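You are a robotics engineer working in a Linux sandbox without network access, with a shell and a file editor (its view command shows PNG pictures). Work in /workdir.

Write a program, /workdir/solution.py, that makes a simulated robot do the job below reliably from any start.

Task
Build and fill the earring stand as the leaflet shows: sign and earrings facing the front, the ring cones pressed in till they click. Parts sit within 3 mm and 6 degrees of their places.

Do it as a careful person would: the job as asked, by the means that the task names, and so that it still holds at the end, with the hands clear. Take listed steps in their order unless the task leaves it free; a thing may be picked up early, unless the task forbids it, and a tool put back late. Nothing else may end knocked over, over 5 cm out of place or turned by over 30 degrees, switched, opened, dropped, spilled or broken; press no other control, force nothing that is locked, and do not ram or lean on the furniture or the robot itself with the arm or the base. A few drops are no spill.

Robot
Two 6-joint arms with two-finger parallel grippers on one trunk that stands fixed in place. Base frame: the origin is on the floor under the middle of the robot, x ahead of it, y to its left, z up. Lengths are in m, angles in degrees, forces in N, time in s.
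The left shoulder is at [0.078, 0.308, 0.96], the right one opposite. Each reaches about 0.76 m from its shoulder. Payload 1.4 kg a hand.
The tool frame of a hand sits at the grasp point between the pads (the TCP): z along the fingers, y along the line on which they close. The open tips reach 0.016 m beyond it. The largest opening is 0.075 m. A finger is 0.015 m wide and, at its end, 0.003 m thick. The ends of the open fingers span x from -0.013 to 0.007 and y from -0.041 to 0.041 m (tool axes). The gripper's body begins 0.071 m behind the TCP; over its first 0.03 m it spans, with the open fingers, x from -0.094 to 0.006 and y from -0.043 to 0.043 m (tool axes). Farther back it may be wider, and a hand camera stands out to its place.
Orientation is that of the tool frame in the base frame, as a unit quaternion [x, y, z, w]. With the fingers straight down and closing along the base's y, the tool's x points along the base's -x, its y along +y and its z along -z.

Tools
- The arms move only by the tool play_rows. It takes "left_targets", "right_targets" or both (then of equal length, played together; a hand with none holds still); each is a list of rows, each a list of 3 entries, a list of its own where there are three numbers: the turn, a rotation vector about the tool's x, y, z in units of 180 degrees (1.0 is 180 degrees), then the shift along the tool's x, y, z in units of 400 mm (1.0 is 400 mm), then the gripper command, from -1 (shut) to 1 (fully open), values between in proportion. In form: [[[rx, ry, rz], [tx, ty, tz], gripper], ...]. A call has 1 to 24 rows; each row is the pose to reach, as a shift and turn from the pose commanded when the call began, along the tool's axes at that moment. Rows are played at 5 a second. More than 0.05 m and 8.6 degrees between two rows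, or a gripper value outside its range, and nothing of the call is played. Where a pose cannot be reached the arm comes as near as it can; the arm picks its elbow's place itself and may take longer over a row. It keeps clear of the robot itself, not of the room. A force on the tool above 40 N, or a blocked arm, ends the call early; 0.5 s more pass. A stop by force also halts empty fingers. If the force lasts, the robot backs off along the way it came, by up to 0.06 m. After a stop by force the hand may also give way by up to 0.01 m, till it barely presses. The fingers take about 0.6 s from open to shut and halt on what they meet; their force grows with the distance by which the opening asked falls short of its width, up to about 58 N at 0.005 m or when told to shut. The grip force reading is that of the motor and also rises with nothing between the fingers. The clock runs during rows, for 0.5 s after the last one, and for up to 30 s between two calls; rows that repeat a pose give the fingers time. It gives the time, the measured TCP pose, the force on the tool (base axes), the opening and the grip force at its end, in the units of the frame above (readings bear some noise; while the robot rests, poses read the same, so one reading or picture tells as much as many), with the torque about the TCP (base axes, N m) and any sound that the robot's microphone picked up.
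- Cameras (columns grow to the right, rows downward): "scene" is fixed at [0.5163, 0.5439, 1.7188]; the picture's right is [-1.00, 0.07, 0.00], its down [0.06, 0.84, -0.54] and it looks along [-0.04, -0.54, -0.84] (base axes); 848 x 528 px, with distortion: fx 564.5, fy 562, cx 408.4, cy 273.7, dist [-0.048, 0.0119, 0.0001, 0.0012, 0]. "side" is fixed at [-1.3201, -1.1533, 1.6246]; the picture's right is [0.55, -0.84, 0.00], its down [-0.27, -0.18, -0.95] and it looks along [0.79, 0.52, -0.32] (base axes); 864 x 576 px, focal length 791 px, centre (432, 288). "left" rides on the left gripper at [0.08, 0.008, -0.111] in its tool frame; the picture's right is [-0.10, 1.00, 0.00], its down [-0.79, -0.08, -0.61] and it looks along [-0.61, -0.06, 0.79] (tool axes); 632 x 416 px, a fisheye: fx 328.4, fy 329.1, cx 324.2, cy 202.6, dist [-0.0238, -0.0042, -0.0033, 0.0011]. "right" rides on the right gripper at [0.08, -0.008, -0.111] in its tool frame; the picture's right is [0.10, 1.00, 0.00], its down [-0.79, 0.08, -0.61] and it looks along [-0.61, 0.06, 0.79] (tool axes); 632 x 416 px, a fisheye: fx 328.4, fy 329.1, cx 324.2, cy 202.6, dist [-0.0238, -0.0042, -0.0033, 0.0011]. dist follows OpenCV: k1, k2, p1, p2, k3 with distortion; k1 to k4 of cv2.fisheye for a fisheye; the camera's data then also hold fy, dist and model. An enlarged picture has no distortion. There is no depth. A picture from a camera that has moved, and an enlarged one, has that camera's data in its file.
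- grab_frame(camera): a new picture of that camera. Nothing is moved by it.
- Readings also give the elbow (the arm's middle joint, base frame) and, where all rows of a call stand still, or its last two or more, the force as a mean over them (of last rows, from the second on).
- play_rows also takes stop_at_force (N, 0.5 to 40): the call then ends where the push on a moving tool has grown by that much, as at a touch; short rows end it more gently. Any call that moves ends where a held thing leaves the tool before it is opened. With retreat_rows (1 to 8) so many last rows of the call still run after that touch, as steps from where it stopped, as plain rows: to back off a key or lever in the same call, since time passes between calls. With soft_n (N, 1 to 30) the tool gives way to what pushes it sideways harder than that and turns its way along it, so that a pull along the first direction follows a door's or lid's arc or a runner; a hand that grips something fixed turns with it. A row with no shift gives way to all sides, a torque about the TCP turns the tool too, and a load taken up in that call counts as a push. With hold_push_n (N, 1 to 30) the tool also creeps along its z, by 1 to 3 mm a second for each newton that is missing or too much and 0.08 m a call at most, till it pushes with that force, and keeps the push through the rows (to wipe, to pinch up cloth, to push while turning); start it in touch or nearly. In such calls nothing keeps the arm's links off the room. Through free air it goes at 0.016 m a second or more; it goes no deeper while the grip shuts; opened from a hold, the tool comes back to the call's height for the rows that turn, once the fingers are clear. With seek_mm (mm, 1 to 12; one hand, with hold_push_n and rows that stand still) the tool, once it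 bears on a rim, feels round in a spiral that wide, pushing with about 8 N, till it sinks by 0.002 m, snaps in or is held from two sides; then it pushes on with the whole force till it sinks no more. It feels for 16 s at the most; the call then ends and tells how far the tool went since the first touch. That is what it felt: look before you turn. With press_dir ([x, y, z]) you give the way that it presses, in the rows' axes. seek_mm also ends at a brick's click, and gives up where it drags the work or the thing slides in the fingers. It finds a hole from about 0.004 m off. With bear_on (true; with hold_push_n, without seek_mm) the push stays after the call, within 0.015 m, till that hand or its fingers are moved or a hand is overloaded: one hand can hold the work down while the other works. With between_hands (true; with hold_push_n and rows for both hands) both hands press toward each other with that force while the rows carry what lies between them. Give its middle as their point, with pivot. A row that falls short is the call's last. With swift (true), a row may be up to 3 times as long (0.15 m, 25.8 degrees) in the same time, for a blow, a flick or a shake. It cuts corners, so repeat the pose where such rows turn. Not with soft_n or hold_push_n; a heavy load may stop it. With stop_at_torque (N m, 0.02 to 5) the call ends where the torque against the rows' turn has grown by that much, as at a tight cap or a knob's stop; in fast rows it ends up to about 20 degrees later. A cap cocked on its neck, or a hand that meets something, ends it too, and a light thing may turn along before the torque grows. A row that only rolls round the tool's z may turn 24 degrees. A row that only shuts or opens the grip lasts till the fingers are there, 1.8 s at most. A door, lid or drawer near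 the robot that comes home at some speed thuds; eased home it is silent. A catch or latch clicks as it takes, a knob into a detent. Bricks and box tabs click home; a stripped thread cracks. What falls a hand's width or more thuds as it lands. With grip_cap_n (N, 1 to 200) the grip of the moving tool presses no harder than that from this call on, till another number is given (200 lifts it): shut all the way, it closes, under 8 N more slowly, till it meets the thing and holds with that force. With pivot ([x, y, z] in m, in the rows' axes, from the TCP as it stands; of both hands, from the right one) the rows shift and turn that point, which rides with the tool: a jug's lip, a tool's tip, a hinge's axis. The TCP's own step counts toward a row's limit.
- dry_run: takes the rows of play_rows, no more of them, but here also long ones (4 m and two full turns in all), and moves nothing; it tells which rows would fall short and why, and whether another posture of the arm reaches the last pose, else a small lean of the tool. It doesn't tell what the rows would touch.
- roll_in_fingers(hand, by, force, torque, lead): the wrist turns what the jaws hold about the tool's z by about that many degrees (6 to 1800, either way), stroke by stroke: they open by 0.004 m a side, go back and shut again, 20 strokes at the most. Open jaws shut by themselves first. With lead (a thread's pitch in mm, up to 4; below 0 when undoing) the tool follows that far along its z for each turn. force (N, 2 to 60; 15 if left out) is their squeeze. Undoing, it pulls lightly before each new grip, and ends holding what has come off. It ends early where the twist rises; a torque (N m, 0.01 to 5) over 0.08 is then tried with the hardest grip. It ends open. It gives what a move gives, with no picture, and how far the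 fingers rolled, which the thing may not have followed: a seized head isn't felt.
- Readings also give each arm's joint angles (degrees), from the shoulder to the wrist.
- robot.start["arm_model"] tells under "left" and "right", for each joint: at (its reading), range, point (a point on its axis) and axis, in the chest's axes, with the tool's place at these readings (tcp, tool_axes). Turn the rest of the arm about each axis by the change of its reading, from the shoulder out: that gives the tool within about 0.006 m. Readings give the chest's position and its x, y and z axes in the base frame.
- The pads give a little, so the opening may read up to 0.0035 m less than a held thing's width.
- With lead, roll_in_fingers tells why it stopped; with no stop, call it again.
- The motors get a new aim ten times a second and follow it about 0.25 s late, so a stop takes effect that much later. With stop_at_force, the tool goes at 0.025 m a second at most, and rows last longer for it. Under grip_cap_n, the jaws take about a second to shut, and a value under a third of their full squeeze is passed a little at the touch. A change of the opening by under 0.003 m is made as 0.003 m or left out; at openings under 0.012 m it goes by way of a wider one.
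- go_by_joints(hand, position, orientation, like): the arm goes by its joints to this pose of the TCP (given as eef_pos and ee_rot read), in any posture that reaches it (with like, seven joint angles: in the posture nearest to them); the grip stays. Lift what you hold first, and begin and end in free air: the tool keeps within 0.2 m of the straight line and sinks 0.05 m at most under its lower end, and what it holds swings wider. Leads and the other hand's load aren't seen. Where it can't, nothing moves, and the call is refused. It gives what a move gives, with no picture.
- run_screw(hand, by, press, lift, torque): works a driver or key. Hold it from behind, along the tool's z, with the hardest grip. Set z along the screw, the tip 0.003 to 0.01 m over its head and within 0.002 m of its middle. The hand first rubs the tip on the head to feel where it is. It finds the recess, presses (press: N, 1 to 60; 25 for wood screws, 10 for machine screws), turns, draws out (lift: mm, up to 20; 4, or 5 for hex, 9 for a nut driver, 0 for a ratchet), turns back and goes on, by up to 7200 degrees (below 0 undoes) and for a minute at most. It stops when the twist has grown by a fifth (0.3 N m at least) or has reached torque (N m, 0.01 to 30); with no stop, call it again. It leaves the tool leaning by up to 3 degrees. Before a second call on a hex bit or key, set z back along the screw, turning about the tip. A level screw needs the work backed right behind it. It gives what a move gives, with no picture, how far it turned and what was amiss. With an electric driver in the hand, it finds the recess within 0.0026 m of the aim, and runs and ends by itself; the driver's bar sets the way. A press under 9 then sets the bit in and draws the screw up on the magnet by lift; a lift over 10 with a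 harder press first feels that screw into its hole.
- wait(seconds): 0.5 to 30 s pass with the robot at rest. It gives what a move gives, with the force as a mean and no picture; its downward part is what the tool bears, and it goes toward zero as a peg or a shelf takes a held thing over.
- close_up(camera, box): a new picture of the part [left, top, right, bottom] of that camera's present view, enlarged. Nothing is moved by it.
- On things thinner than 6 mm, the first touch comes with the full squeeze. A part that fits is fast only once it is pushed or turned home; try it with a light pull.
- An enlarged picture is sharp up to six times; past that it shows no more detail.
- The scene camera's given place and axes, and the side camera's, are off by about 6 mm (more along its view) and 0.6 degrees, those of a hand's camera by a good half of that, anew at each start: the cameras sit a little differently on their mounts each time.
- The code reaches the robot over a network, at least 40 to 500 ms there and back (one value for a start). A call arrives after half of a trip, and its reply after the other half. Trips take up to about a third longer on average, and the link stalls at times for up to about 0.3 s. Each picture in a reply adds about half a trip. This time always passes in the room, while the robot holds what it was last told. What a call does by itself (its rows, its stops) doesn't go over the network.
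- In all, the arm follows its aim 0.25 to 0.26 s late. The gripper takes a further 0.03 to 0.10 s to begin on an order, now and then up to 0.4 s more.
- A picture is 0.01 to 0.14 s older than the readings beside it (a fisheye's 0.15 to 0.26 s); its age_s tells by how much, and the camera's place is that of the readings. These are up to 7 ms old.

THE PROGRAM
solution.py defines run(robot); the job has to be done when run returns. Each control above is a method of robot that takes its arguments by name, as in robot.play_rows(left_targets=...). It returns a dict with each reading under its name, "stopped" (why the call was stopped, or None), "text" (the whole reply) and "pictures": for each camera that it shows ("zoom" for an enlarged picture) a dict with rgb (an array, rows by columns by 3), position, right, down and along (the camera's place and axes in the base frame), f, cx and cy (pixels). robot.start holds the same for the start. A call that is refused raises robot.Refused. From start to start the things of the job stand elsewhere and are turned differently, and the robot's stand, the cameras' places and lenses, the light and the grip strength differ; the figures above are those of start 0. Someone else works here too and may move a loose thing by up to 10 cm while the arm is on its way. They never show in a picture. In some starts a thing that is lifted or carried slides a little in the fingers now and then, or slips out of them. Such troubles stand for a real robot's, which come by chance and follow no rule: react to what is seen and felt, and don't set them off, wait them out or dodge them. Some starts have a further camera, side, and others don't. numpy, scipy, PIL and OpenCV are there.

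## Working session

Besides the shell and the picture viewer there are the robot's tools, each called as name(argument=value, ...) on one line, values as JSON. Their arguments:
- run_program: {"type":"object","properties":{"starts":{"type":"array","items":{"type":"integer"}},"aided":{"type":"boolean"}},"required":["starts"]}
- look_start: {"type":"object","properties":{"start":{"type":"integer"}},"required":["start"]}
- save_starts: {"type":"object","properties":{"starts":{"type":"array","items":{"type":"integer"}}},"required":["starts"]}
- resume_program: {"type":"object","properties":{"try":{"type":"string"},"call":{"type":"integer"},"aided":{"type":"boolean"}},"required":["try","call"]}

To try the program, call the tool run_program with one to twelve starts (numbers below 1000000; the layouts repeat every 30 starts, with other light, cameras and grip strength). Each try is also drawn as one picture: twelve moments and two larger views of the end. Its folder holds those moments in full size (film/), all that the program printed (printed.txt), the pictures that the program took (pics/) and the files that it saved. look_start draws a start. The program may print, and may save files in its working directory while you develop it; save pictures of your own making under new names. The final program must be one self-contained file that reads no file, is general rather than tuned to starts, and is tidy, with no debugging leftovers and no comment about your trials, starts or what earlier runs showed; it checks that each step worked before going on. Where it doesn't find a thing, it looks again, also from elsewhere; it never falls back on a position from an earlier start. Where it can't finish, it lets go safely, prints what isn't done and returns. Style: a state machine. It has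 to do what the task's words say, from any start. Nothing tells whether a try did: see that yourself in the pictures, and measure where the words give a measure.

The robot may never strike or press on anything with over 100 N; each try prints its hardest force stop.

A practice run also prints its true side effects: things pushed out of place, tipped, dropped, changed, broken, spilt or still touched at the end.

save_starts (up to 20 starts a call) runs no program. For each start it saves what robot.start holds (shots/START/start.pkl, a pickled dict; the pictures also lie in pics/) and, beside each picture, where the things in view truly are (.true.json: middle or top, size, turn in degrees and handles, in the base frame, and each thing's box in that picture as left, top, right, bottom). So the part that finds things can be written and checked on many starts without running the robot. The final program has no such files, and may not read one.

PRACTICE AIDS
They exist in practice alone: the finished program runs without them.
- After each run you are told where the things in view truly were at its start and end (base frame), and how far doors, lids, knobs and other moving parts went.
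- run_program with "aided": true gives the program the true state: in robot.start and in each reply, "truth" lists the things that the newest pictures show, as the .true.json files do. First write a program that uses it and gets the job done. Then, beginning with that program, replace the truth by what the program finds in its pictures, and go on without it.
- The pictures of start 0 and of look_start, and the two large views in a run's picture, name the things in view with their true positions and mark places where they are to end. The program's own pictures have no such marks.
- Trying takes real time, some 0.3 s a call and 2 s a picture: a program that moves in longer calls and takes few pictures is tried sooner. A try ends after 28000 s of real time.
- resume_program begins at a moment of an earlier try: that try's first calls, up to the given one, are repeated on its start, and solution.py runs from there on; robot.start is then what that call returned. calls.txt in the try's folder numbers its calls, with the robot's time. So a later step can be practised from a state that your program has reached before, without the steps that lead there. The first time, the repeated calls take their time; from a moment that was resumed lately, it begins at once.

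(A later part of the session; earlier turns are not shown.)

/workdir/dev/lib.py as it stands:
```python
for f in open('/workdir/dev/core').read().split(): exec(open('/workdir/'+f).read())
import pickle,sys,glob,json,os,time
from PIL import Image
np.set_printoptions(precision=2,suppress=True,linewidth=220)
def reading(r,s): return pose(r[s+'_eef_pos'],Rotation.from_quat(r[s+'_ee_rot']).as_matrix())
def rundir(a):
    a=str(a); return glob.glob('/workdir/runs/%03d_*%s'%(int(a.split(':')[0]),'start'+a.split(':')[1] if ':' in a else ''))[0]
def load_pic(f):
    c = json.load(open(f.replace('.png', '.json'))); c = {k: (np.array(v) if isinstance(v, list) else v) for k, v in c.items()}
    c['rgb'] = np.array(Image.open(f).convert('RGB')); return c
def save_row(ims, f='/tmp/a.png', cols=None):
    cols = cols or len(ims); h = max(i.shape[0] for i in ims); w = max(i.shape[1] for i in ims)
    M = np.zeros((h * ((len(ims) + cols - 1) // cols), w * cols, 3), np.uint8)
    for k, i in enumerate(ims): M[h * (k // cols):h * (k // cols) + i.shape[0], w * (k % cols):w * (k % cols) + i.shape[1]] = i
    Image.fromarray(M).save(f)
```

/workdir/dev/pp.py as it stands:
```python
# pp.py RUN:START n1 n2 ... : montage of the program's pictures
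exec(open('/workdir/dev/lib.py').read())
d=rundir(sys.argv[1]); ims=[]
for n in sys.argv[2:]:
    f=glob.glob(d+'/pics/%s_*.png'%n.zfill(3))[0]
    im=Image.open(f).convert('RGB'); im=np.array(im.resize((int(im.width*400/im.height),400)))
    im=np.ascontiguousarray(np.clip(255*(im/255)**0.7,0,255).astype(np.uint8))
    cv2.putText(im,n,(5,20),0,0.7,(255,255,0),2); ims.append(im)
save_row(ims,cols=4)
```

View /tmp/a.png

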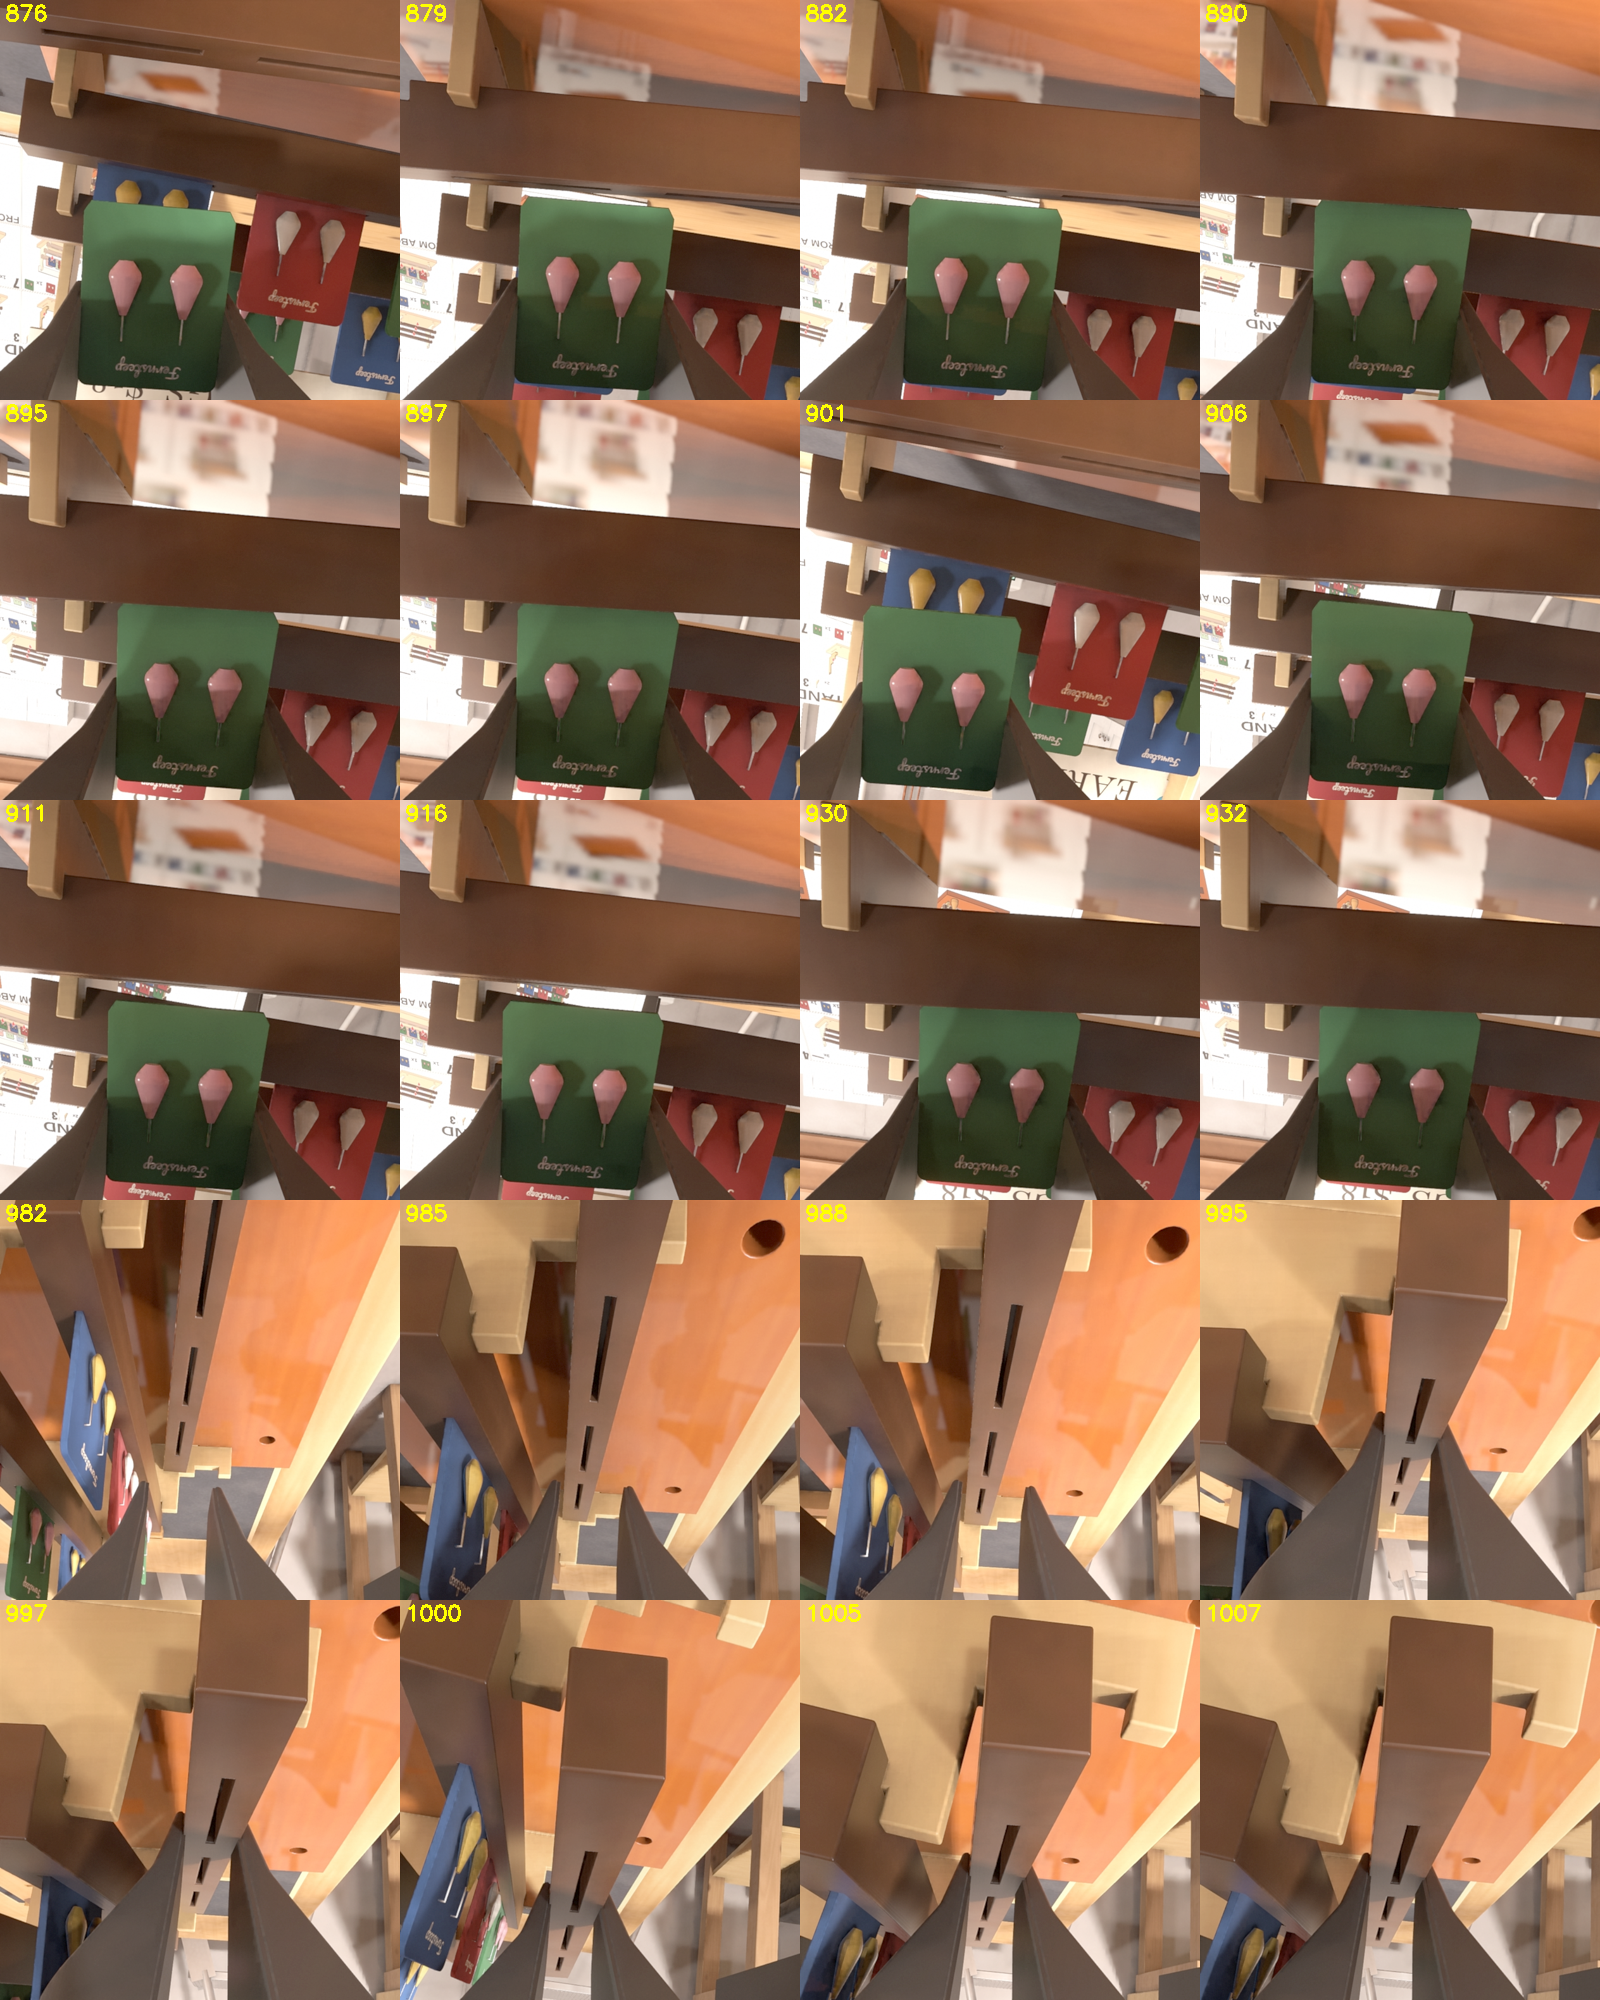

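```bash
cd /workdir; cp solution.py old/final_043.py; cat dev/mk.sh; cat dev/e11.py; cat src/dev.py; cat src/d_arm.py
```

```text
#!/bin/bash
# usage: mk.sh part... ; concatenates into solution.py
cd /workdir; cat "$@" > solution.py; python3 -m py_compile solution.py && python3 -m pyflakes solution.py 2>/dev/null; echo built $(wc -l < solution.py)
Job.PATIENCE=5
def experiment(robot):
    job=Job(robot); job.run(); dlog('END',[s.name for s in job.seats if not s.part]); dlog([c.colour for c in job.bench.cards])


import pickle, time, traceback
from PIL import Image
np.set_printoptions(precision=2, suppress=True, linewidth=200)
class Rec:
    """Development wrapper: logs every call and reply."""
    def __init__(self, robot):
        self._r = robot; self.start = robot.start; self.Refused = robot.Refused
        self.log = [('start', {}, self._slim(robot.start))]
    def _slim(self, r):
        d = {k: v for k, v in r.items() if k != 'pictures'}
        d['pictures'] = {c: {k: v for k, v in p.items() if k != 'rgb'} for c, p in r.get('pictures', {}).items()}
        return d
    def __getattr__(self, name):
        f = getattr(self._r, name)
        def g(**kw):
            r = f(**kw)
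            self.log.append((name, kw, self._slim(r)))
            return r
        return g
    def save(self):
        pickle.dump(self.log, open('log.pkl', 'wb'))
LOG = []; LOOKS = [0]; REC = [None]
def dlog(*a):
    LOG.append('[%d] ' % (len(REC[0].log) - 1) + ' '.join(str(x) for x in a)); open('log.txt', 'a').write(LOG[-1] + '\n')
def draw_fit(fit, scale=1.0):
    out = []; k = 0
    for m in fit.marks:
        im = np.clip(255 * (m.view.rgb / 255) ** 0.7, 0, 255).astype(np.uint8)
        n = len(m.edge); w = fit.weight[0][k:k + n]; p = m.pixels + m.normal * (fit.target[0] - fit.miss)[k:k + n, None]; k += n
        for q, ww in zip(p, w):
            cv2.circle(im, tuple((q * 16).astype(int).tolist()), 16, (0, 255, 0) if ww > 0.25 else (255, 0, 255), -1, cv2.LINE_AA, 4)
        out.append(im)
    h = max(i.shape[0] for i in out)
    return np.hstack([np.pad(i, ((0, h - i.shape[0]), (0, 0), (0, 0))) for i in out])
_bs = Fit.best_step
def best_step(self, *a):
    step = _bs(self, *a); self.weight, self.target = self.match(step[None], 1.2); self.miss = self.target[0] - self.slope @ step; return step
Fit.best_step = best_step
_fs = Bench.fit_sight
def fit_sight(self, *a):
    r = _fs(self, *a); self.fit = r[1]; return r
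Bench.fit_sight = fit_sight
_look = Bench.look
def look(self, arm, focus, doubts=None, *a, **kw):
    before = arm.tool; t = time.process_time(); was = {b: b.local for b in doubts or {}}
    try: return _look(self, arm, focus, doubts, *a, **kw)
    finally:
        LOOKS[0] += 1; f = self.fit
        Image.fromarray(draw_fit(f)).save('look%03d.jpg' % LOOKS[0], quality=88)
        pickle.dump(dict(views=[{k: v for k, v in vars(x).items() if k not in ('rgb', 'tone')} for x in f.sights[0].views], call=len(REC[0].log) - 1, camera=arm.camera.frame, mount=arm.mount, width=arm.width,
            tray=self.tray.frame, parts=[(p.name, p.frame, p.colour, p is arm.load) for p in self.parts]), open('look%03d.pkl' % LOOKS[0], 'wb'))
        dlog('     look%03d' % LOOKS[0], arm.side[0], '%.2f/%d' % f.agreement(), 'cam %.1f %.1f' % tuple(gap(arm.tool, before) / (MM, DEG)),
             ' '.join('%s %.2f/%d moved %.1f %.1f' % (getattr(b, 'name', 'tray'), *f.agreement(b), *(gap(b.local, was[b]) / (MM, DEG))) for b in was), '%.1fs' % (time.process_time() - t))
Bench.look = look
def bnote(self, what, value, body, fit):
    fr = body.frame
    dlog('      ~' + what, getattr(body, 'name', ''), '%.2f' % value, (apply(fr, np.mean(body.shape.bounds, 0)) / MM).round(), (rotvec(fr) / DEG).round(), '' if fit is None else '%.2f/%d ev %.0f' % (*fit.agreement(), fit.evidence))
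Bench.note = bnote
Hands.note = lambda self, what, error: dlog('  ', what, (error[:3] / MM).round(1), (error[3:] / DEG).round(1))
def run(robot):
    robot = REC[0] = Rec(robot)
    try: experiment(robot)
    except Exception:
        dlog(traceback.format_exc()); print(traceback.format_exc().strip().split("\n")[-1][-200:])
        robot.wait(seconds=1.0); robot.grab_frame(camera='scene'); robot.grab_frame(camera='left'); robot.grab_frame(camera='right')
    robot.save()
def true_near(part):
    tr=[r for n,k,r in REC[0].log if 'truth' in r][-1]['truth']; c=apply(part.frame,np.mean(part.shape.bounds,0))
    if not tr: return None
    t=min(tr,key=lambda t:np.linalg.norm(np.array(t['centre'])-c)); return t['name'],t['centre'],t['yaw'],t.get('tilt')


# ---------------------------------------------------------------- arms


class Arm:
    """Moves one hand to true poses, and learns from its camera how far the joints' readings are off."""

    SWING = np.array([1.1, 0, 0, 0, 1.2, 1.2]) * DEG
    STIFFNESS = np.array([80, 80, 80, 10, 10, 10])
    BACKLASH = np.array([0.25, 0.08, 0.08, 0.1, 0.15, 0.15]) * DEG

    def __init__(self, robot, side):
        start = robot.start
        self.robot, self.side = robot, side
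        self.chain = Chain(start["arm_model"][side], pose(start["chest position"], np.array(start["chest axes"]).T))
        self.camera = Body(None, np.eye(4))
        self.sights = np.zeros((0, 12))
        self.kernel_inverse = np.zeros((0, 0))
        self.mount = self.built_mount = inv(self.reading_in(start)) @ View(start["pictures"][side]).frame
        self.read(start)
        self.command, self.slack, self.astray = self.angles, np.zeros(6), False
        self.opening = 75.0
        self.load, self.held_width, self.last_seen, self.best_match = None, 0.0, None, 0.0
        self.heard = ""
        self.grey = None

    @property
    def tool(self):
        return self.camera.local @ inv(self.mount)

    @property
    def body(self):
        return Body(hand_shape(round(self.width)), inv(self.mount), self.camera)

    def reading_in(self, reply):
        return pose(reply[self.side + "_eef_pos"], Rotation.from_quat(reply[self.side + "_ee_rot"]).as_matrix())

    def read(self, reply):
        seed = np.array(reply[self.side + "_joint angles"])[Chain.JOINTS] * DEG
        self.width = reply[self.side + "_grip_width"] / MM
        self.take_reading(self.reading_in(reply), seed)

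    def take_reading(self, reading, seed):
        self.angles = self.chain.solve(reading, seed)
        self.camera.local = self.chain.forward(self.angles + self.offset(self.angles)) @ self.mount

    @staticmethod
    def kernel(a, b):
        """How alike the joints' errors are in two postures."""
        squares = (((a[:, None] - b) / DEG * [1, 1, 0.7, 0.6, 0.6, 0.3]) ** 2).sum(2)
        return (1.8 ** 2 + 0.6 ** 2 * np.exp(-squares / (2 * 25 ** 2)) + 0.15 ** 2 * np.exp(-squares / 32)) * DEG ** 2

    def offset(self, angles):
        return (self.kernel(angles[None], self.sights[:, :6]) @ self.kernel_inverse @ self.sights[:, 6:])[0]

    def camera_doubt(self):
        here, likeness = self.angles[None], self.kernel(self.angles[None], self.sights[:, :6])
        variance = (self.kernel(here, here) - likeness @ self.kernel_inverse @ likeness.T)[0, 0]
        tool, jacobian = self.chain.jacobian(self.angles)
        motions = carried(np.kron(np.eye(2), tool[:3, :3].T) @ jacobian, self.mount)
        return motions * np.sqrt(variance + self.BACKLASH ** 2)

    def learn(self):
        """Takes the camera's fitted place as a measure of the joints' errors in this posture."""
        sight = np.r_[self.angles, self.chain.solve(self.tool, self.angles) - self.angles]
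        distinct = np.abs(self.sights[:, :6] - self.angles).max(1) > 1.5 * DEG
        self.sights = np.vstack([self.sights[distinct][-80:], sight])
        postures = self.sights[:, :6]
        self.kernel_inverse = np.linalg.inv(self.kernel(postures, postures) + (0.1 * DEG) ** 2 * np.eye(len(postures)))

    def pictures(self, focus=None, size=240):
        """The hand camera's picture, and an enlarged part of it around a point."""
        wide = View(self.robot.grab_frame(camera=self.side)["pictures"][self.side])
        self.take_reading(wide.frame @ inv(self.built_mount), self.angles)
        if focus is None:
            return [wide]
        corner = np.clip(wide.project(apply(inv(self.camera.frame), focus)) - size / 2, 0, wide.size - 1 - size)
        box = [int(value) for value in np.r_[corner, corner + size]]
        return [wide, View(self.robot.close_up(camera=self.side, box=box)["pictures"]["zoom"])]

    def find_mount(self, views):
        """Finds where the camera truly sits, from the open fingers in its pictures."""
        camera, fingers = Body(None, self.built_mount), Body(finger_outlines(self.width), np.eye(4))
        doubts = {camera: spread((3, 3, 3.5), (0.3, 0.3, 0.3))}
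        fit = Fit([Sight(views, camera, no_screen)], [fingers], doubts, starts=800)
        if fit.agreement()[0] > 0.4:
            self.camera.local = self.tool @ camera.local
            self.mount = camera.local

    def posture(self, tool):
        """The joint readings at which the tool would truly be at this pose, and their margin in degrees."""
        angles = self.chain.posture(tool)
        if gap(self.chain.forward(angles), tool)[0] > MM:
            return angles, -90.0
        angles = angles - self.offset(angles)
        return angles, self.chain.margin(angles) / DEG

    def drive(self, tool):
        """The joint command for a true pose near the present one."""
        angles = self.chain.solve(tool, self.angles)
        if gap(self.chain.forward(angles), tool)[0] > 10 * MM:
            raise Trouble(f"a pose is out of the {self.side} arm's reach")
        return angles - self.offset(angles) + self.slack

    def play(self, commands, opening=None, strict=True, **options):
        """Plays joint commands, one to a row."""
        self.opening = self.opening if opening is None else float(np.clip(opening, 0, 75))
        low, high = self.chain.limits + np.array([[1.0], [-1.0]]) * DEG
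        path = [self.command]
        for command in np.clip(commands, low, high):
            steps = gap(self.chain.forward(path[-1]), self.chain.forward(command)) / (45 * MM, 7.5 * DEG)
            path += list(np.linspace(path[-1], command, int(steps.max()) + 2)[1:])
        for first in range(1, len(path), 24):
            from_start = inv(self.chain.forward(self.command))
            moves = [from_start @ self.chain.forward(command) for command in path[first:first + 24]]
            rows = [[(rotvec(m) / math.pi).tolist(), (m[:3, 3] / 0.4).tolist(), self.opening / 37.5 - 1] for m in moves]
            reply = self.robot.play_rows(**{self.side + "_targets": rows}, **options)
            self.read(reply)
            self.heard += str(reply.get("heard", ""))
            self.command = path[first + len(rows) - 1]
            if reply["stopped"] or "out of reach" in reply["text"]:
                self.command, self.astray = self.angles, True
                if "now the measured one" not in reply["text"]:
                    self.anchor()
                if not strict:
                    return
                raise Trouble(f"the {self.side} arm fell short: {reply['stopped'] or 'out of reach'}")

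    def anchor(self):
        """A call that ends early leaves the robot's command in doubt; this gives it anew."""
        if self.astray:
            tool, joints = self.chain.forward(self.command), np.zeros(7)
            joints[Chain.JOINTS] = self.command / DEG
            with suppress(self.robot.Refused):
                self.read(self.robot.go_by_joints(hand=self.side, position=tool[:3, 3].tolist(), like=joints.tolist(),
                                                  orientation=Rotation.from_matrix(tool[:3, :3]).as_quat().tolist()))
                self.astray = False

    def set_grip(self, opening, force=200):
        self.play([self.command] * 4, opening, grip_cap_n=force)

    def slide(self, tool, step=4.0):
        """A straight move, in steps of so many millimetres."""
        start = self.tool
        distance, angle = gap(start, tool)
        count = int(max(distance / MM, 2 * angle / DEG) / step) + 2
        self.play([self.drive(blend(start, tool, share)) for share in np.linspace(0, 1, count)[1:]])

    def land(self, tool, height=12.0):
        """Comes down onto a pose; each joint arrives from the same side every time, so that it repeats well."""
        above = self.drive(raised(tool, height))
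        swing = [above + share * self.SWING for share in (0, 0, 1, 1, 1, 0.7, 0.45, 0.25, 0.1, 0)]
        self.play(swing + [self.drive(raised(tool, z)) for z in np.r_[np.linspace(height, 0, 9)[1:], 0]])

    def correct(self, aimed, gain=1.0, limit=3.0):
        """Allows for how far the tool has ended from the aimed pose."""
        error = np.linalg.solve(self.chain.jacobian(self.angles)[1], difference(self.tool, aimed))
        self.slack = np.clip(self.slack - gain * error, -limit * DEG, limit * DEG)

    def yielding(self, angles, point, force):
        """How far the soft joints give way when the hand pushes at a point with a force."""
        tool, jacobian = self.chain.jacobian(angles)
        return jacobian.T @ np.r_[force, np.cross(point - tool[:3, 3], force)] / self.STIFFNESS

    def push(self, frame, point, force, rows, strict=True):
        """Leads the load toward a pose, in which it would push with a point of it and a force (N)."""
        tool = frame @ self.grip_pose()
        command = self.drive(tool) + self.yielding(self.chain.solve(tool, self.angles), apply(frame, point), force)
        self.play(list(np.linspace(self.command, command, rows + 1)[1:]) + [command], strict=strict)

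    def relax(self):
        """Stops pressing on whatever the hand or its load touches."""
        self.play(np.linspace(self.command, self.angles, 4)[1:])

    def hold(self, part, grip):
        """Takes a part on: the fingers have centred it, but along them it sits where the hand happened to be."""
        off = inv(part.frame @ grip) @ self.tool
        grip = grip @ pose(off[:3, 3] * [1, 0, 1], rot(rotvec(off) * EY))
        self.load = part
        part.parent, part.local = self.camera, inv(grip @ self.mount)
        self.held_width, self.last_seen, self.best_match = self.width, part.local, 0.0

    def grip_pose(self):
        """The tool's pose in the frame of the part that it holds."""
        return inv(self.mount @ self.load.local)
```

```bash
cd /workdir; cat src/c_vision.py; cat src/d_screen.py
```

```text
# ---------------------------------------------------------------- vision


Sight = namedtuple("Sight", "views camera screen grey", defaults=[None])


def no_screen(points):
    return np.zeros(len(points), bool)


class View:
    """One picture with its lens."""

    def __init__(self, picture):
        axes = np.array([picture["right"], picture["down"], picture["along"]]).T
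        self.frame = pose(picture["position"], Rotation.from_matrix(axes).as_matrix())
        self.focal = np.array([picture["f"], picture.get("fy", picture["f"])])
        self.centre = np.array([picture["cx"], picture["cy"]]) - 0.5
        self.model = picture.get("model")
        self.dist = picture.get("dist")
        self.rgb = np.asarray(picture["rgb"], np.float32)
        self.size = np.array(self.rgb.shape[1::-1])
        self.tone = cv2.GaussianBlur(self.rgb, (0, 0), 0.7) + 20

    def project(self, points):
        """Pixels of points given in the camera's frame."""
        flat = points[..., :2] / np.maximum(points[..., 2:], 1e-3)
        r2 = (flat ** 2).sum(-1, keepdims=True)
        if self.model == "fisheye":
            r = np.sqrt(r2) + 1e-9
            angle = np.arctan(r)
            flat = flat * angle * np.polyval(np.r_[self.dist[::-1], 1], angle ** 2) / r
        elif self.model == "radial":
            k1, k2, p1, p2, k3 = self.dist
            r2 = np.minimum(r2, 1.5)
            x, y = flat[..., :1], flat[..., 1:]
            skew = np.concatenate([2 * p1 * x * y + p2 * (r2 + 2 * x * x), p1 * (r2 + 2 * y * y) + 2 * p2 * x * y], -1)
            flat = flat * (1 + r2 * (k1 + r2 * (k2 + r2 * k3))) + skew
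        return flat * self.focal + self.centre

    def shows(self, points, border=3):
        pixels = self.project(points)
        inside = ((pixels > border) & (pixels < self.size - 1 - border)).all(-1)
        return inside & (points[..., 2] > 0.5 * np.linalg.norm(points, axis=-1))

    def sample(self, image, pixels):
        flat = pixels.reshape(len(pixels), -1, 2).astype(np.float32)
        values = cv2.remap(image, flat, None, cv2.INTER_LINEAR, borderMode=cv2.BORDER_REPLICATE)
        return values.reshape(pixels.shape[:-1] + image.shape[2:])


def spread(shift=(0, 0, 0), turn=(0, 0, 0), about=(0, 0, 0)):
    """How far a pose may be off, in mm and degrees: one column for each free motion."""
    matrix = np.diag(np.r_[np.array(shift) * MM, np.array(turn) * DEG])
    matrix[:3, 3:] = np.cross(about, matrix[3:, 3:].T).T
    return matrix[:, np.abs(matrix).sum(0) > 0]


def carried(motions, frame):
    """The same motions, given in the axes of a frame that rides along."""
    shifts = motions[:3] + np.cross(motions[3:].T, frame[:3, 3]).T
    return np.vstack([frame[:3, :3].T @ shifts, frame[:3, :3].T @ motions[3:]])


class Body:
    """A shape with a pose in its parent's frame (the robot's without one)."""

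    def __init__(self, shape, local, parent=None):
        self.shape, self.local, self.parent = shape, local, parent

    @property
    def frame(self):
        return self.local if self.parent is None else self.parent.frame @ self.local

    def lineage(self):
        return [self] + ([] if self.parent is None else self.parent.lineage())


def nudged(frame, motion):
    return frame @ pose(motion[:3], rot(motion[3:]))


def hidden(points, eye, body):
    """Which points the body hides from the eye."""
    if not body.shape.boxes:
        return np.zeros(len(points), bool)
    to_body = inv(body.frame)
    starts = apply(to_body, points)
    rays = apply(to_body, eye) - starts
    scale = 1 / np.where(np.abs(rays) < 1e-9, 1e-9, rays)

    def cross(low, high):
        a, b = (low - starts) * scale, (high - starts) * scale
        return np.maximum(np.minimum(a, b).max(1), 0) < np.minimum(np.maximum(a, b).min(1), 1)

    result = cross(*body.shape.bounds)
    return np.any([cross(*box) for box in body.shape.boxes], 0) if result.any() else result


def colours_at(sight, points, blockers):
    """The logarithms of the colours that the wide picture shows at those of the points that it can see."""
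    view, eye = sight.views[0], sight.camera.frame
    seen = apply(inv(eye), points)
    clear = view.shows(seen) & ~sight.screen(seen) & ~np.any([hidden(points, eye[:3, 3], body) for body in blockers], 0)
    return np.log(view.sample(view.tone, view.project(seen[clear]))) if clear.any() else np.zeros((0, 3))


def likeness(colours, tint):
    """From 0 to 1: how near colours come to a tint of red to green, blue to green and brightness, shade allowed for."""
    red, blue, light = colours[..., 0] - colours[..., 1], colours[..., 2] - colours[..., 1], colours.mean(-1) - tint[2]
    off = ((red - tint[0]) ** 2 + (blue - tint[1]) ** 2) / 0.13 ** 2 + (light / np.where(light > 0, 0.3, 0.7)) ** 2
    return 1 / (1 + (off / 2.5) ** 3)


class Marks:
    """Points on the model edges that a view shows, each with the picture's edges found beside it."""

    CANDIDATES = 5

    def __init__(self, view, sight, bodies, pitch, blockers=()):
        self.view, self.camera = view, sight.camera
        eye, to_camera = self.camera.frame[:3, 3], inv(self.camera.frame)
        ends, owners, dark = [], [], []
        for index, body in enumerate(bodies):
            edges, sides = body.shape.outline(apply(inv(body.frame), eye))
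            ends.append(apply(body.frame, edges))
            dark.append(sides @ body.frame[:3, :3].T)
            owners.append(np.full(len(edges), index))
        ends, owners, dark = np.concatenate(ends), np.concatenate(owners), np.concatenate(dark)
        rays = ends - eye
        rays /= np.linalg.norm(rays, axis=2, keepdims=True)
        lengths = np.linalg.norm(rays[:, 0] - rays[:, 1], axis=1) * view.focal[0]
        counts = np.where(lengths > 4, np.maximum(1, lengths // pitch), 0).astype(int)
        edge = np.repeat(np.arange(len(ends)), counts)
        share = (np.arange(len(edge)) - np.repeat(np.cumsum(counts) - counts, counts) + 0.5) / counts[edge]
        points = ends[edge, 0] + share[:, None] * (ends[edge, 1] - ends[edge, 0])
        seen = apply(to_camera, points)
        keep = view.shows(seen) & ~sight.screen(seen)
        edge, points = edge[keep], points[keep]
        keep = np.ones(len(edge), bool)
        for index, body in enumerate([*bodies, *blockers]):
            tested = keep & ((owners[edge] != index) | body.shape.hides_itself)
            keep[tested] = ~hidden(points[tested], eye, body)
        self.edge, self.points = edge[keep], points[keep]
        self.owner = owners[self.edge]
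        along = (ends[self.edge, 1] - ends[self.edge, 0]) @ to_camera[:3, :3].T
        seen = apply(to_camera, self.points)
        self.pixels = view.project(seen)
        slope = np.stack([view.project(seen + 1e-5 * axis) - self.pixels for axis in np.eye(3)], -1) / 1e-5
        self.tangent = np.einsum("nij,nj->ni", slope, along)
        self.tangent /= np.linalg.norm(self.tangent, axis=1, keepdims=True) + 1e-12
        self.normal = self.tangent[:, ::-1] * [1, -1]
        self.gain = np.einsum("ni,nij->nj", self.normal, slope) @ to_camera[:3, :3]
        self.polarity = np.sign(np.einsum("ni,ni->n", self.gain, dark[self.edge]))
        crowd = np.bincount(self.edge, minlength=1)[self.edge]
        self.say = np.sqrt(12 / (4 + crowd))
        self.leeway = np.hypot(1.1, 0.3 * MM * np.linalg.norm(self.gain, axis=1))
        self.noise = np.sqrt(0.5 ** 2 + crowd * (0.12 ** 2 + (0.1 * MM) ** 2 * (self.gain ** 2).sum(1)))

    def slopes(self, node, doubt, bodies):
        """How the marks move across their edges with each free motion of one node."""
        moved = np.array([node in body.lineage() for body in bodies], float) - (node in self.camera.lineage())
        frame = node.frame
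        gain = self.gain @ frame[:3, :3]
        arms = apply(inv(frame), self.points)
        return moved[self.owner, None] * (np.hstack([gain, np.cross(arms, gain)]) @ doubt)

    def search(self, reach):
        """Offsets and strengths of the sharpest colour steps within reach of each mark."""
        radius = int(reach.max()) + 4
        steps = np.arange(-radius, radius + 1)
        grid = (self.pixels[:, None, None] + steps[None, :, None, None] * self.normal[:, None, None]
                + np.linspace(-2.4, 2.4, 5)[None, None, :, None] * self.tangent[:, None, None])
        profile = self.view.sample(self.view.tone, grid).mean(2)
        change = np.gradient(profile, axis=1)
        light = change.mean(2)
        strength = np.sqrt(light ** 2 + 1.5 * ((change - light[..., None]) ** 2).mean(2))
        strength *= np.where(light * self.polarity[:, None] > 0, 0.15, 1.0)
        left, middle, right = strength[:, 2:-4], strength[:, 3:-3], strength[:, 4:-2]
        sharp = (middle - 0.8 * np.minimum(strength[:, :-6], strength[:, 6:])) / profile[:, 3:-3].mean(2) - 0.003
        offsets = steps[3:-3] + 0.5 * (left - right) / np.minimum(left - 2 * middle + right, -1e-9)
        peak = (middle > left) & (middle >= right) & (sharp > 0) & (np.abs(steps[3:-3]) <= reach[:, None])
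        value = np.where(peak, sharp / (np.abs(sharp) + 0.02), 0)
        best = np.argsort(-value * np.exp(-0.5 * (steps[3:-3] / reach[:, None]) ** 2), axis=1)[:, :self.CANDIDATES]
        return np.take_along_axis(np.where(peak, offsets, 0), best, 1), np.take_along_axis(value, best, 1)


class Fit:
    """Moves the camera and the bodies, within the doubt about each, till the model edges lie on the pictures'."""

    def __init__(self, sights, bodies, doubts, blockers=(), rounds=3, starts=1500):
        self.sights, self.bodies, self.doubts, self.blockers = sights, bodies, doubts, blockers
        self.columns = np.cumsum([0] + [doubt.shape[1] for doubt in doubts.values()])
        self.before = [node.local for node in doubts]
        self.state = np.zeros(self.columns[-1])
        self.random = np.random.default_rng(0)
        self.support = np.zeros(len(bodies))
        self.count = np.zeros(len(bodies), int)
        self.evidence = 0.0
        for index in range(rounds):
            if not self.improve(0.3 ** index, starts if index == 0 else starts // 8, index == rounds - 1):
                break

    def improve(self, share, starts, last):
        self.marks = [Marks(view, sight, self.bodies, 8 if last else 14, self.blockers)
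                      for sight in self.sights for view in sight.views]
        self.marks = [marks for marks in self.marks if len(marks.edge)]
        if not self.marks:
            return False
        slopes = [np.hstack([marks.slopes(*pair, self.bodies) for pair in self.doubts.items()]) for marks in self.marks]
        reach = [np.clip(3 * share * np.linalg.norm(slope, axis=1), 5, 90) for slope in slopes]
        found = [marks.search(limit) for marks, limit in zip(self.marks, reach)]
        self.offsets, self.values = (np.concatenate(part).astype(np.float32) for part in zip(*found))
        self.slope, reach = np.concatenate(slopes), np.concatenate(reach)
        self.noise = np.concatenate([marks.noise for marks in self.marks])
        step = self.best_step(share, starts, reach)
        self.place(self.state + step)
        owner = np.concatenate([marks.owner for marks in self.marks])
        self.count = np.bincount(owner, minlength=len(self.bodies))
        near = self.match(step[None], np.concatenate([marks.leeway for marks in self.marks]))[0][0]
        self.support = np.bincount(owner, near, len(self.bodies)) / np.maximum(self.count, 1)
        self.evidence = (near - 0.4) @ np.concatenate([marks.say for marks in self.marks])
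        return True

    def match(self, steps, width, rows=slice(None)):
        """For each trial step: every mark's best picture edge, as a weight and an offset."""
        offsets = self.offsets[rows]
        miss = (offsets - (steps @ self.slope[rows].T).astype(np.float32)[..., None]) / np.reshape(width, (-1, 1))
        weights = self.values[rows] * np.exp(-0.5 * miss ** 2)
        best = weights.argmax(2)
        return weights.max(2), offsets[np.arange(len(offsets)), best]

    def merit(self, steps, width, rows=slice(None)):
        worth = self.noise[rows] ** -0.5
        agreement = self.match(steps, width, rows)[0] @ worth * (self.noise ** -0.5).sum() / worth.sum()
        return agreement - 0.5 * ((self.state + steps) ** 2).sum(1)

    def best_step(self, share, starts, reach):
        """Tries many poses, lets the most promising ones settle on the edges, and keeps the best."""
        rows = self.random.permutation(len(reach))[:350]
        steps = share * self.random.standard_normal((starts, len(self.state)))
        steps[0] = 0
        ranks = np.argsort(-self.merit(steps, np.maximum(reach[rows] / 12, 1.5), rows))
        steps = steps[np.r_[0, ranks[:max(4, starts // 60)]]]
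        for scale in (8, 8, 12, 12, 18, 25, 35, 50, 100, 100):
            steps = self.settle(steps, np.maximum(reach / scale, 1.3))
        steps = steps[[self.merit(steps, 1.3).argmax()]]
        for _ in range(4):
            steps = self.settle(steps, 1.0)
        return steps[0]

    def settle(self, steps, width):
        weights, targets = self.match(steps, width)
        weights = weights / (self.noise ** 2 + (np.asarray(width) - 1.0) ** 2)
        weighted = weights[:, None, :] * self.slope.T
        matrices = weighted @ self.slope + np.eye(len(self.state))
        return np.linalg.solve(matrices, weighted @ targets[..., None] - self.state[:, None])[..., 0]

    def place(self, state):
        self.state = state
        for (node, doubt), local, first in zip(self.doubts.items(), self.before, self.columns):
            node.local = nudged(local, doubt @ state[first:first + doubt.shape[1]])

    def undo(self):
        self.place(np.zeros_like(self.state))

    @property
    def convincing(self):
        return self.agreement()[0] > 0.5 or self.evidence > 80

    def agreement(self, whole=None):
        """How well the pictures bear out a body with all that it carries (0 to 1), and on how many marks."""
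        chosen = [i for i, body in enumerate(self.bodies) if whole is None or whole in body.lineage()]
        count = self.count[chosen].sum()
        return (self.support[chosen] @ self.count[chosen]) / max(count, 1), count


FINGER = np.array([(7, 0, 16.5), (-5, 0, 16.5), (7, 2.5, 16.5), (-5, 2.5, 16.5), (7, 6, -11), (-35, 0, -17), (-35, 5, -17),
                   (7, 25, -50), (7, 26, -71), (7, 0, -71), (-96, 0, -46), (-96, 24, -46), (-96, 0, -71)]) * MM
PALM = np.array([(x, y, z) for x in (8, -98) for y in (-50, 50) for z in (-58, -88)]) * MM


def hand_screen(tool_in_camera, opening, margin):
    """A test for points (in the camera's frame) that lie behind the camera's own gripper."""
    outlines = []
    for corners in ((FINGER + EY * opening / 2) * [1, side, 1] for side in (1, -1)), (PALM,):
        for points in corners:
            seen = apply(tool_in_camera, points)
            outlines.append(ConvexHull(seen[:, :2] / np.maximum(seen[:, 2:], 0.01)).equations)

    def screen(points):
        flat = points[:, :2] / np.maximum(points[:, 2:], 1e-3)
        return np.any([(flat @ sides[:, :2].T + sides[:, 2]).max(1) < margin for sides in outlines], 0)

    return screen
```

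```bash
cd /workdir; ls dev; cat > solution.py <<'EOF'
def run(robot):
    r = robot.grab_frame(camera="right")
    for t in r["truth"]:
        print({k: v for k, v in t.items() if k not in ("box", "size", "handles")})
    robot.grab_frame(camera="scene")
    print(robot.start["text"][:1500])
EOF
```

```text
D.json
an6.py
ba.py
cal.py
calls.py
cards.py
cmd.py
core
drops.py
e1.py
e10.py
e11.py
e12.py
e13.py
e14.py
e15.py
e16.py
e17.py
e18.py
e2.py
e3.py
e4.py
e5.py
e6.py
e7.py
e8.py
e9.py
ed.py
endpics.py
events.py
feas.py
final.py
fing.py
inhand.py
ins.sh
kin.py
lay.py
lib.py
lifts.py
miss.py
miss2.py
mk.sh
moves.py
pp.py
seg.sh
selfc.py
show.py
sits.py
stats.py
stiff.py
story.sh
sv.py
t_all.py
t_col.py
t_drop.py
t_find.py
t_flat.py
t_hand.py
t_hand2.py
t_ho.py
t_kit.py
t_kit2.py
t_leaf.py
t_like.py
t_near.py
t_piv.py
t_plan.py
t_rail.py
t_rank.py
t_reach.py
t_regrip.py
t_sign.py
t_slid.py
t_surveys.py
t_sv.py
t_tilt.py
t_var.py
t_var2.py
truth.py
var.py
```

resume_program(try="043_start329", call=833, aided=true)

```text
start 329: the program ran to its end; ended at 1598 s after 2 calls; force stops 0; side effects: stand card is still touched; picture: runs/044_start329/film.png
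truly, at the start (base frame, m): stepped cheek middle [0.538, 0.19, 0.843], turned -90.0 degrees; stepped cheek middle [0.538, 0.245, 0.843], turned -90.0 degrees; slotted card rail middle [0.37, 0.265, 0.763], turned -90.0 degrees; slotted card rail middle [0.375, 0.0, 0.763], turned -90.0 degrees; slotted card rail middle [0.433, -0.425, 0.748], turned 4.0 degrees; earring sign middle [0.525, 0.355, 0.777], turned 0.0 degrees; red earring card middle [0.472, -0.339, 0.783], turned -90.0 degrees; blue earring card middle [0.472, -0.267, 0.783], turned -90.0 degrees; green earring card middle [0.472, -0.195, 0.783], turned -90.0 degrees; green earring card middle [0.527, -0.195, 0.783], turned -90.0 degrees; red earring card middle [0.527, -0.339, 0.783], turned -90.0 degrees; blue earring card middle [0.527, -0.267, 0.783], turned -90.0 degrees; blue earring card middle [0.582, -0.267, 0.783], turned -90.0 degrees; green earring card middle [0.582, -0.195, 0.783], turned -90.0 degrees; red earring card middle [0.582, -0.339, 0.783], turned -90.0 degrees; ring cone middle [0.505, 0.3, 0.787], turned -90.0 degrees
truly, at the end (base frame, m): stepped cheek middle [0.441, -0.08, 0.847], turned -89.0 degrees; stepped cheek middle [0.438, 0.117, 0.847], turned -90.0 degrees; slotted card rail middle [0.425, 0.018, 0.822], turned -89.0 degrees; slotted card rail middle [0.463, 0.019, 0.85], turned -89.0 degrees; slotted card rail middle [0.394, -0.001, 0.793], turned 85.0 degrees; earring sign middle [0.496, 0.019, 0.928], turned -89.0 degrees; red earring card middle [0.46, -0.043, 0.878], turned -89.0 degrees; blue earring card middle [0.458, 0.081, 0.878], turned -89.0 degrees; green earring card middle [0.459, 0.018, 0.878], turned -89.0 degrees; green earring card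 middle [0.421, 0.079, 0.85], turned -89.0 degrees; red earring card middle [0.422, 0.018, 0.85], turned -89.0 degrees; blue earring card middle [0.423, -0.044, 0.85], turned -89.0 degrees; blue earring card middle [0.582, -0.267, 0.783], turned -90.0 degrees; green earring card middle [0.389, -0.041, 0.835], turned -89.0 degrees; red earring card middle [0.583, -0.339, 0.783], turned -90.0 degrees; ring cone middle [0.505, 0.3, 0.787], turned -90.0 degrees
8, 0.117, 0.847], 'yaw': -90.0, 'tilt': 0, 'foot_top_z': [0.758, 0.937]}
{'name': 'slotted card rail', 'centre': [0.425, 0.018, 0.822], 'yaw': -89.0, 'tilt': 0, 'foot_top_z': [0.811, 0.833]}
{'name': 'slotted card rail', 'centre': [0.463, 0.019, 0.85], 'yaw': -89.0, 'tilt': 0, 'foot_top_z': [0.839, 0.861]}
{'name': 'slotted card rail', 'centre': [0.394, -0.001, 0.793], 'yaw': 85.0, 'tilt': 5, 'foot_top_z': [0.772, 0.813]}
{'name': 'earring sign', 'centre': [0.496, 0.019, 0.928], 'yaw': -89.0, 'tilt': 0, 'foot_top_z': [0.907, 0.949]}
{'name': 'red earring card', 'centre': [0.46, -0.043, 0.878], 'yaw': -89.0, 'tilt': 3, 'foot_top_z': [0.85, 0.906]}
{'name': 'blue earring card', 'centre': [0.458, 0.081, 0.878], 'yaw': -89.0, 'tilt': 4, 'foot_top_z': [0.85, 0.906]}
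{'name': 'green earring card', 'centre': [0.459, 0.018, 0.878], 'yaw': -89.0, 'tilt': 3, 'foot_top_z': [0.85, 0.906]}
{'name': 'green earring card', 'centre': [0.421, 0.079, 0.85], 'yaw': -89.0, 'tilt': 4, 'foot_top_z': [0.822, 0.878]}
{'name': 'red earring card', 'centre': [0.422, 0.018, 0.85], 'yaw': -89.0, 'tilt': 1, 'foot_top_z': [0.822, 0.878]}
{'name': 'blue earring card', 'centre': [0.423, -0.044, 0.85], 'yaw': -89.0, 'tilt': 1, 'foot_top_z': [0.822, 0.878]}
{'name': 'blue earring card', 'centre': [0.582, -0.267, 0.783], 'yaw': -90.0, 'tilt': 2, 'foot_top_z': [0.755, 0.811]}
{'name': 'green earring card', 'centre': [0.389, -0.041, 0.835], 'yaw': -89.0, 'tilt': 5, 'foot_top_z': [0.806, 0.865]}
{'name': 'red earring card', 'centre': [0.583, -0.339, 0.783], 'yaw': -90.0, 'tilt': 2, 'foot_top_z': [0.755, 0.811]}
{'name': 'ring cone', 'centre': [0.505, 0.3, 0.787], 'yaw': -90.0, 'tilt': 0, 'foot_top_z': [0.757, 0.818]}
t: 1596.7
left_eef_pos: [0.2311, 0.4708, 1.0162]
left_ee_rot: [-0.019, 0.995, 0.012, 0.101]
left_contact_force: [0.0, -0.2, 1.0]
left_wrist_torque: [-0.03, 0.01, 0.02]
left_grip_width: 0.0211
left_gripper_force: 0.0
left_joint angles: [-42.8, -7.6, 0.0, 102.5, 75.5, 83.4, -40.0]
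left_elbow: [0.0489, 0.2902, 1.222]
right_eef_pos: [0.3832, -0.0331, 0.8484]
right_ee_rot: [0.015, 0.794, 0.007, 0.607]
right_contact_force: [0.2, -1.0, -0.1]
right_wrist_torque: [0.1, -0.03, -0.05]
right_grip_width: 0.0435
right_gripper_force: 12.0
right_joint angles: [56.8, 27.5, 0.0, 140.3, -51.1, 144.3, 23.9]
right_elbow: [0.1381, -0.181, 1.194]
right joints allow a turn about the tool's z of: [90.0, -130.0]
chest position: [0.0, 0.0, 0.96]
chest axes: [[1.0, 0.0, 0.0], [0.0, 1.0, 0.0], [0.0, 0.0, 1.0]]
```

```bash
cd /workdir; cp old/final_043.py solution.py; python3 - <<'EOF'
import glob,json,os
d='/workdir/runs/043_start329'
fs=sorted(glob.glob(d+'/pics/*.json'),key=lambda f:int(os.path.basename(f).split('_')[0]))
print(json.load(open(fs[300])).keys())
calls=[l.split() for l in open(d+'/calls.txt')]
pics=[c for c in calls if c[3] in('grab_frame','close_up')]
fs=[f for f in fs if not os.path.basename(f).startswith('000') and 'true' not in f]
print(len(pics),len(fs))
for c,f in zip(pics,fs):
    if 640<float(c[1])<1130 and c[3]=='grab_frame':
        j=json.load(open(f)); print(c[0],c[1],os.path.basename(f)[:-5],[round(x,3) for x in j['position']])
EOF
```

```text
dict_keys(['position', 'right', 'down', 'along', 'f', 'cx', 'cy', 'fy', 'dist', 'model', 'age_s'])
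462 462
321 660.3 365_left [0.422, 0.13, 0.91]
326 666.2 370_left [0.423, 0.129, 0.936]
331 709.1 376_right [0.402, -0.435, 0.934]
334 716.2 379_right [0.403, -0.43, 0.89]
337 721.9 382_right [0.402, -0.436, 0.887]
344 732.3 389_right [0.406, -0.439, 0.873]
349 756.0 395_left [0.302, 0.213, 1.1]
352 762.2 398_left [0.291, 0.21, 1.052]
360 781.7 406_left [0.286, 0.201, 1.018]
362 783.0 408_left [0.286, 0.201, 1.018]
365 789.5 412_left [0.379, 0.164, 0.942]
367 791.4 414_left [0.379, 0.164, 0.942]
370 799.3 417_left [0.38, 0.162, 0.9]
373 805.1 420_left [0.381, 0.159, 0.9]
386 827.4 433_left [0.386, 0.164, 0.878]
388 828.6 435_left [0.386, 0.164, 0.878]
392 835.2 440_left [0.38, 0.168, 0.95]
395 841.2 443_left [0.379, 0.167, 0.913]
411 868.6 459_left [0.389, 0.156, 0.885]
418 879.2 467_left [0.386, 0.159, 0.886]
427 893.4 476_left [0.386, 0.159, 0.885]
432 899.6 481_left [0.386, 0.16, 0.91]
436 910.9 485_left [0.344, 0.359, 0.87]
439 916.3 488_left [0.345, 0.359, 0.828]
442 921.8 491_left [0.342, 0.361, 0.826]
449 931.8 499_left [0.348, 0.365, 0.836]
453 940.1 503_left [0.498, 0.197, 1.022]
456 946.1 506_left [0.493, 0.196, 0.977]
459 952.1 509_left [0.494, 0.194, 0.983]
462 957.7 512_left [0.497, 0.196, 0.978]
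465 963.6 515_left [0.496, 0.194, 0.982]
484 996.5 535_left [0.496, 0.201, 0.943]
489 1003.2 540_left [0.499, 0.199, 0.977]
494 1015.7 545_right [0.335, -0.346, 0.885]
497 1021.5 548_right [0.335, -0.346, 0.842]
500 1027.3 552_right [0.333, -0.347, 0.841]
503 1033.1 555_right [0.333, -0.346, 0.842]
510 1044.2 562_right [0.34, -0.349, 0.826]
514 1053.1 566_right [0.32, -0.043, 0.973]
517 1059.0 569_right [0.321, -0.044, 0.929]
528 1077.1 580_right [0.317, -0.043, 0.896]
533 1083.7 586_right [0.317, -0.044, 0.929]
536 1089.8 589_right [0.337, -0.196, 0.906]
539 1095.6 592_right [0.335, -0.197, 0.861]
546 1106.9 599_right [0.343, -0.196, 0.844]
549 1113.9 602_right [0.325, 0.017, 0.993]
552 1119.4 605_right [0.326, 0.017, 0.947]
```

```bash
cd /workdir; python3 dev/pp.py 43:329 417 433 440 443 459 467 476 481 482 503 566 875
```

```text
(no output)
```

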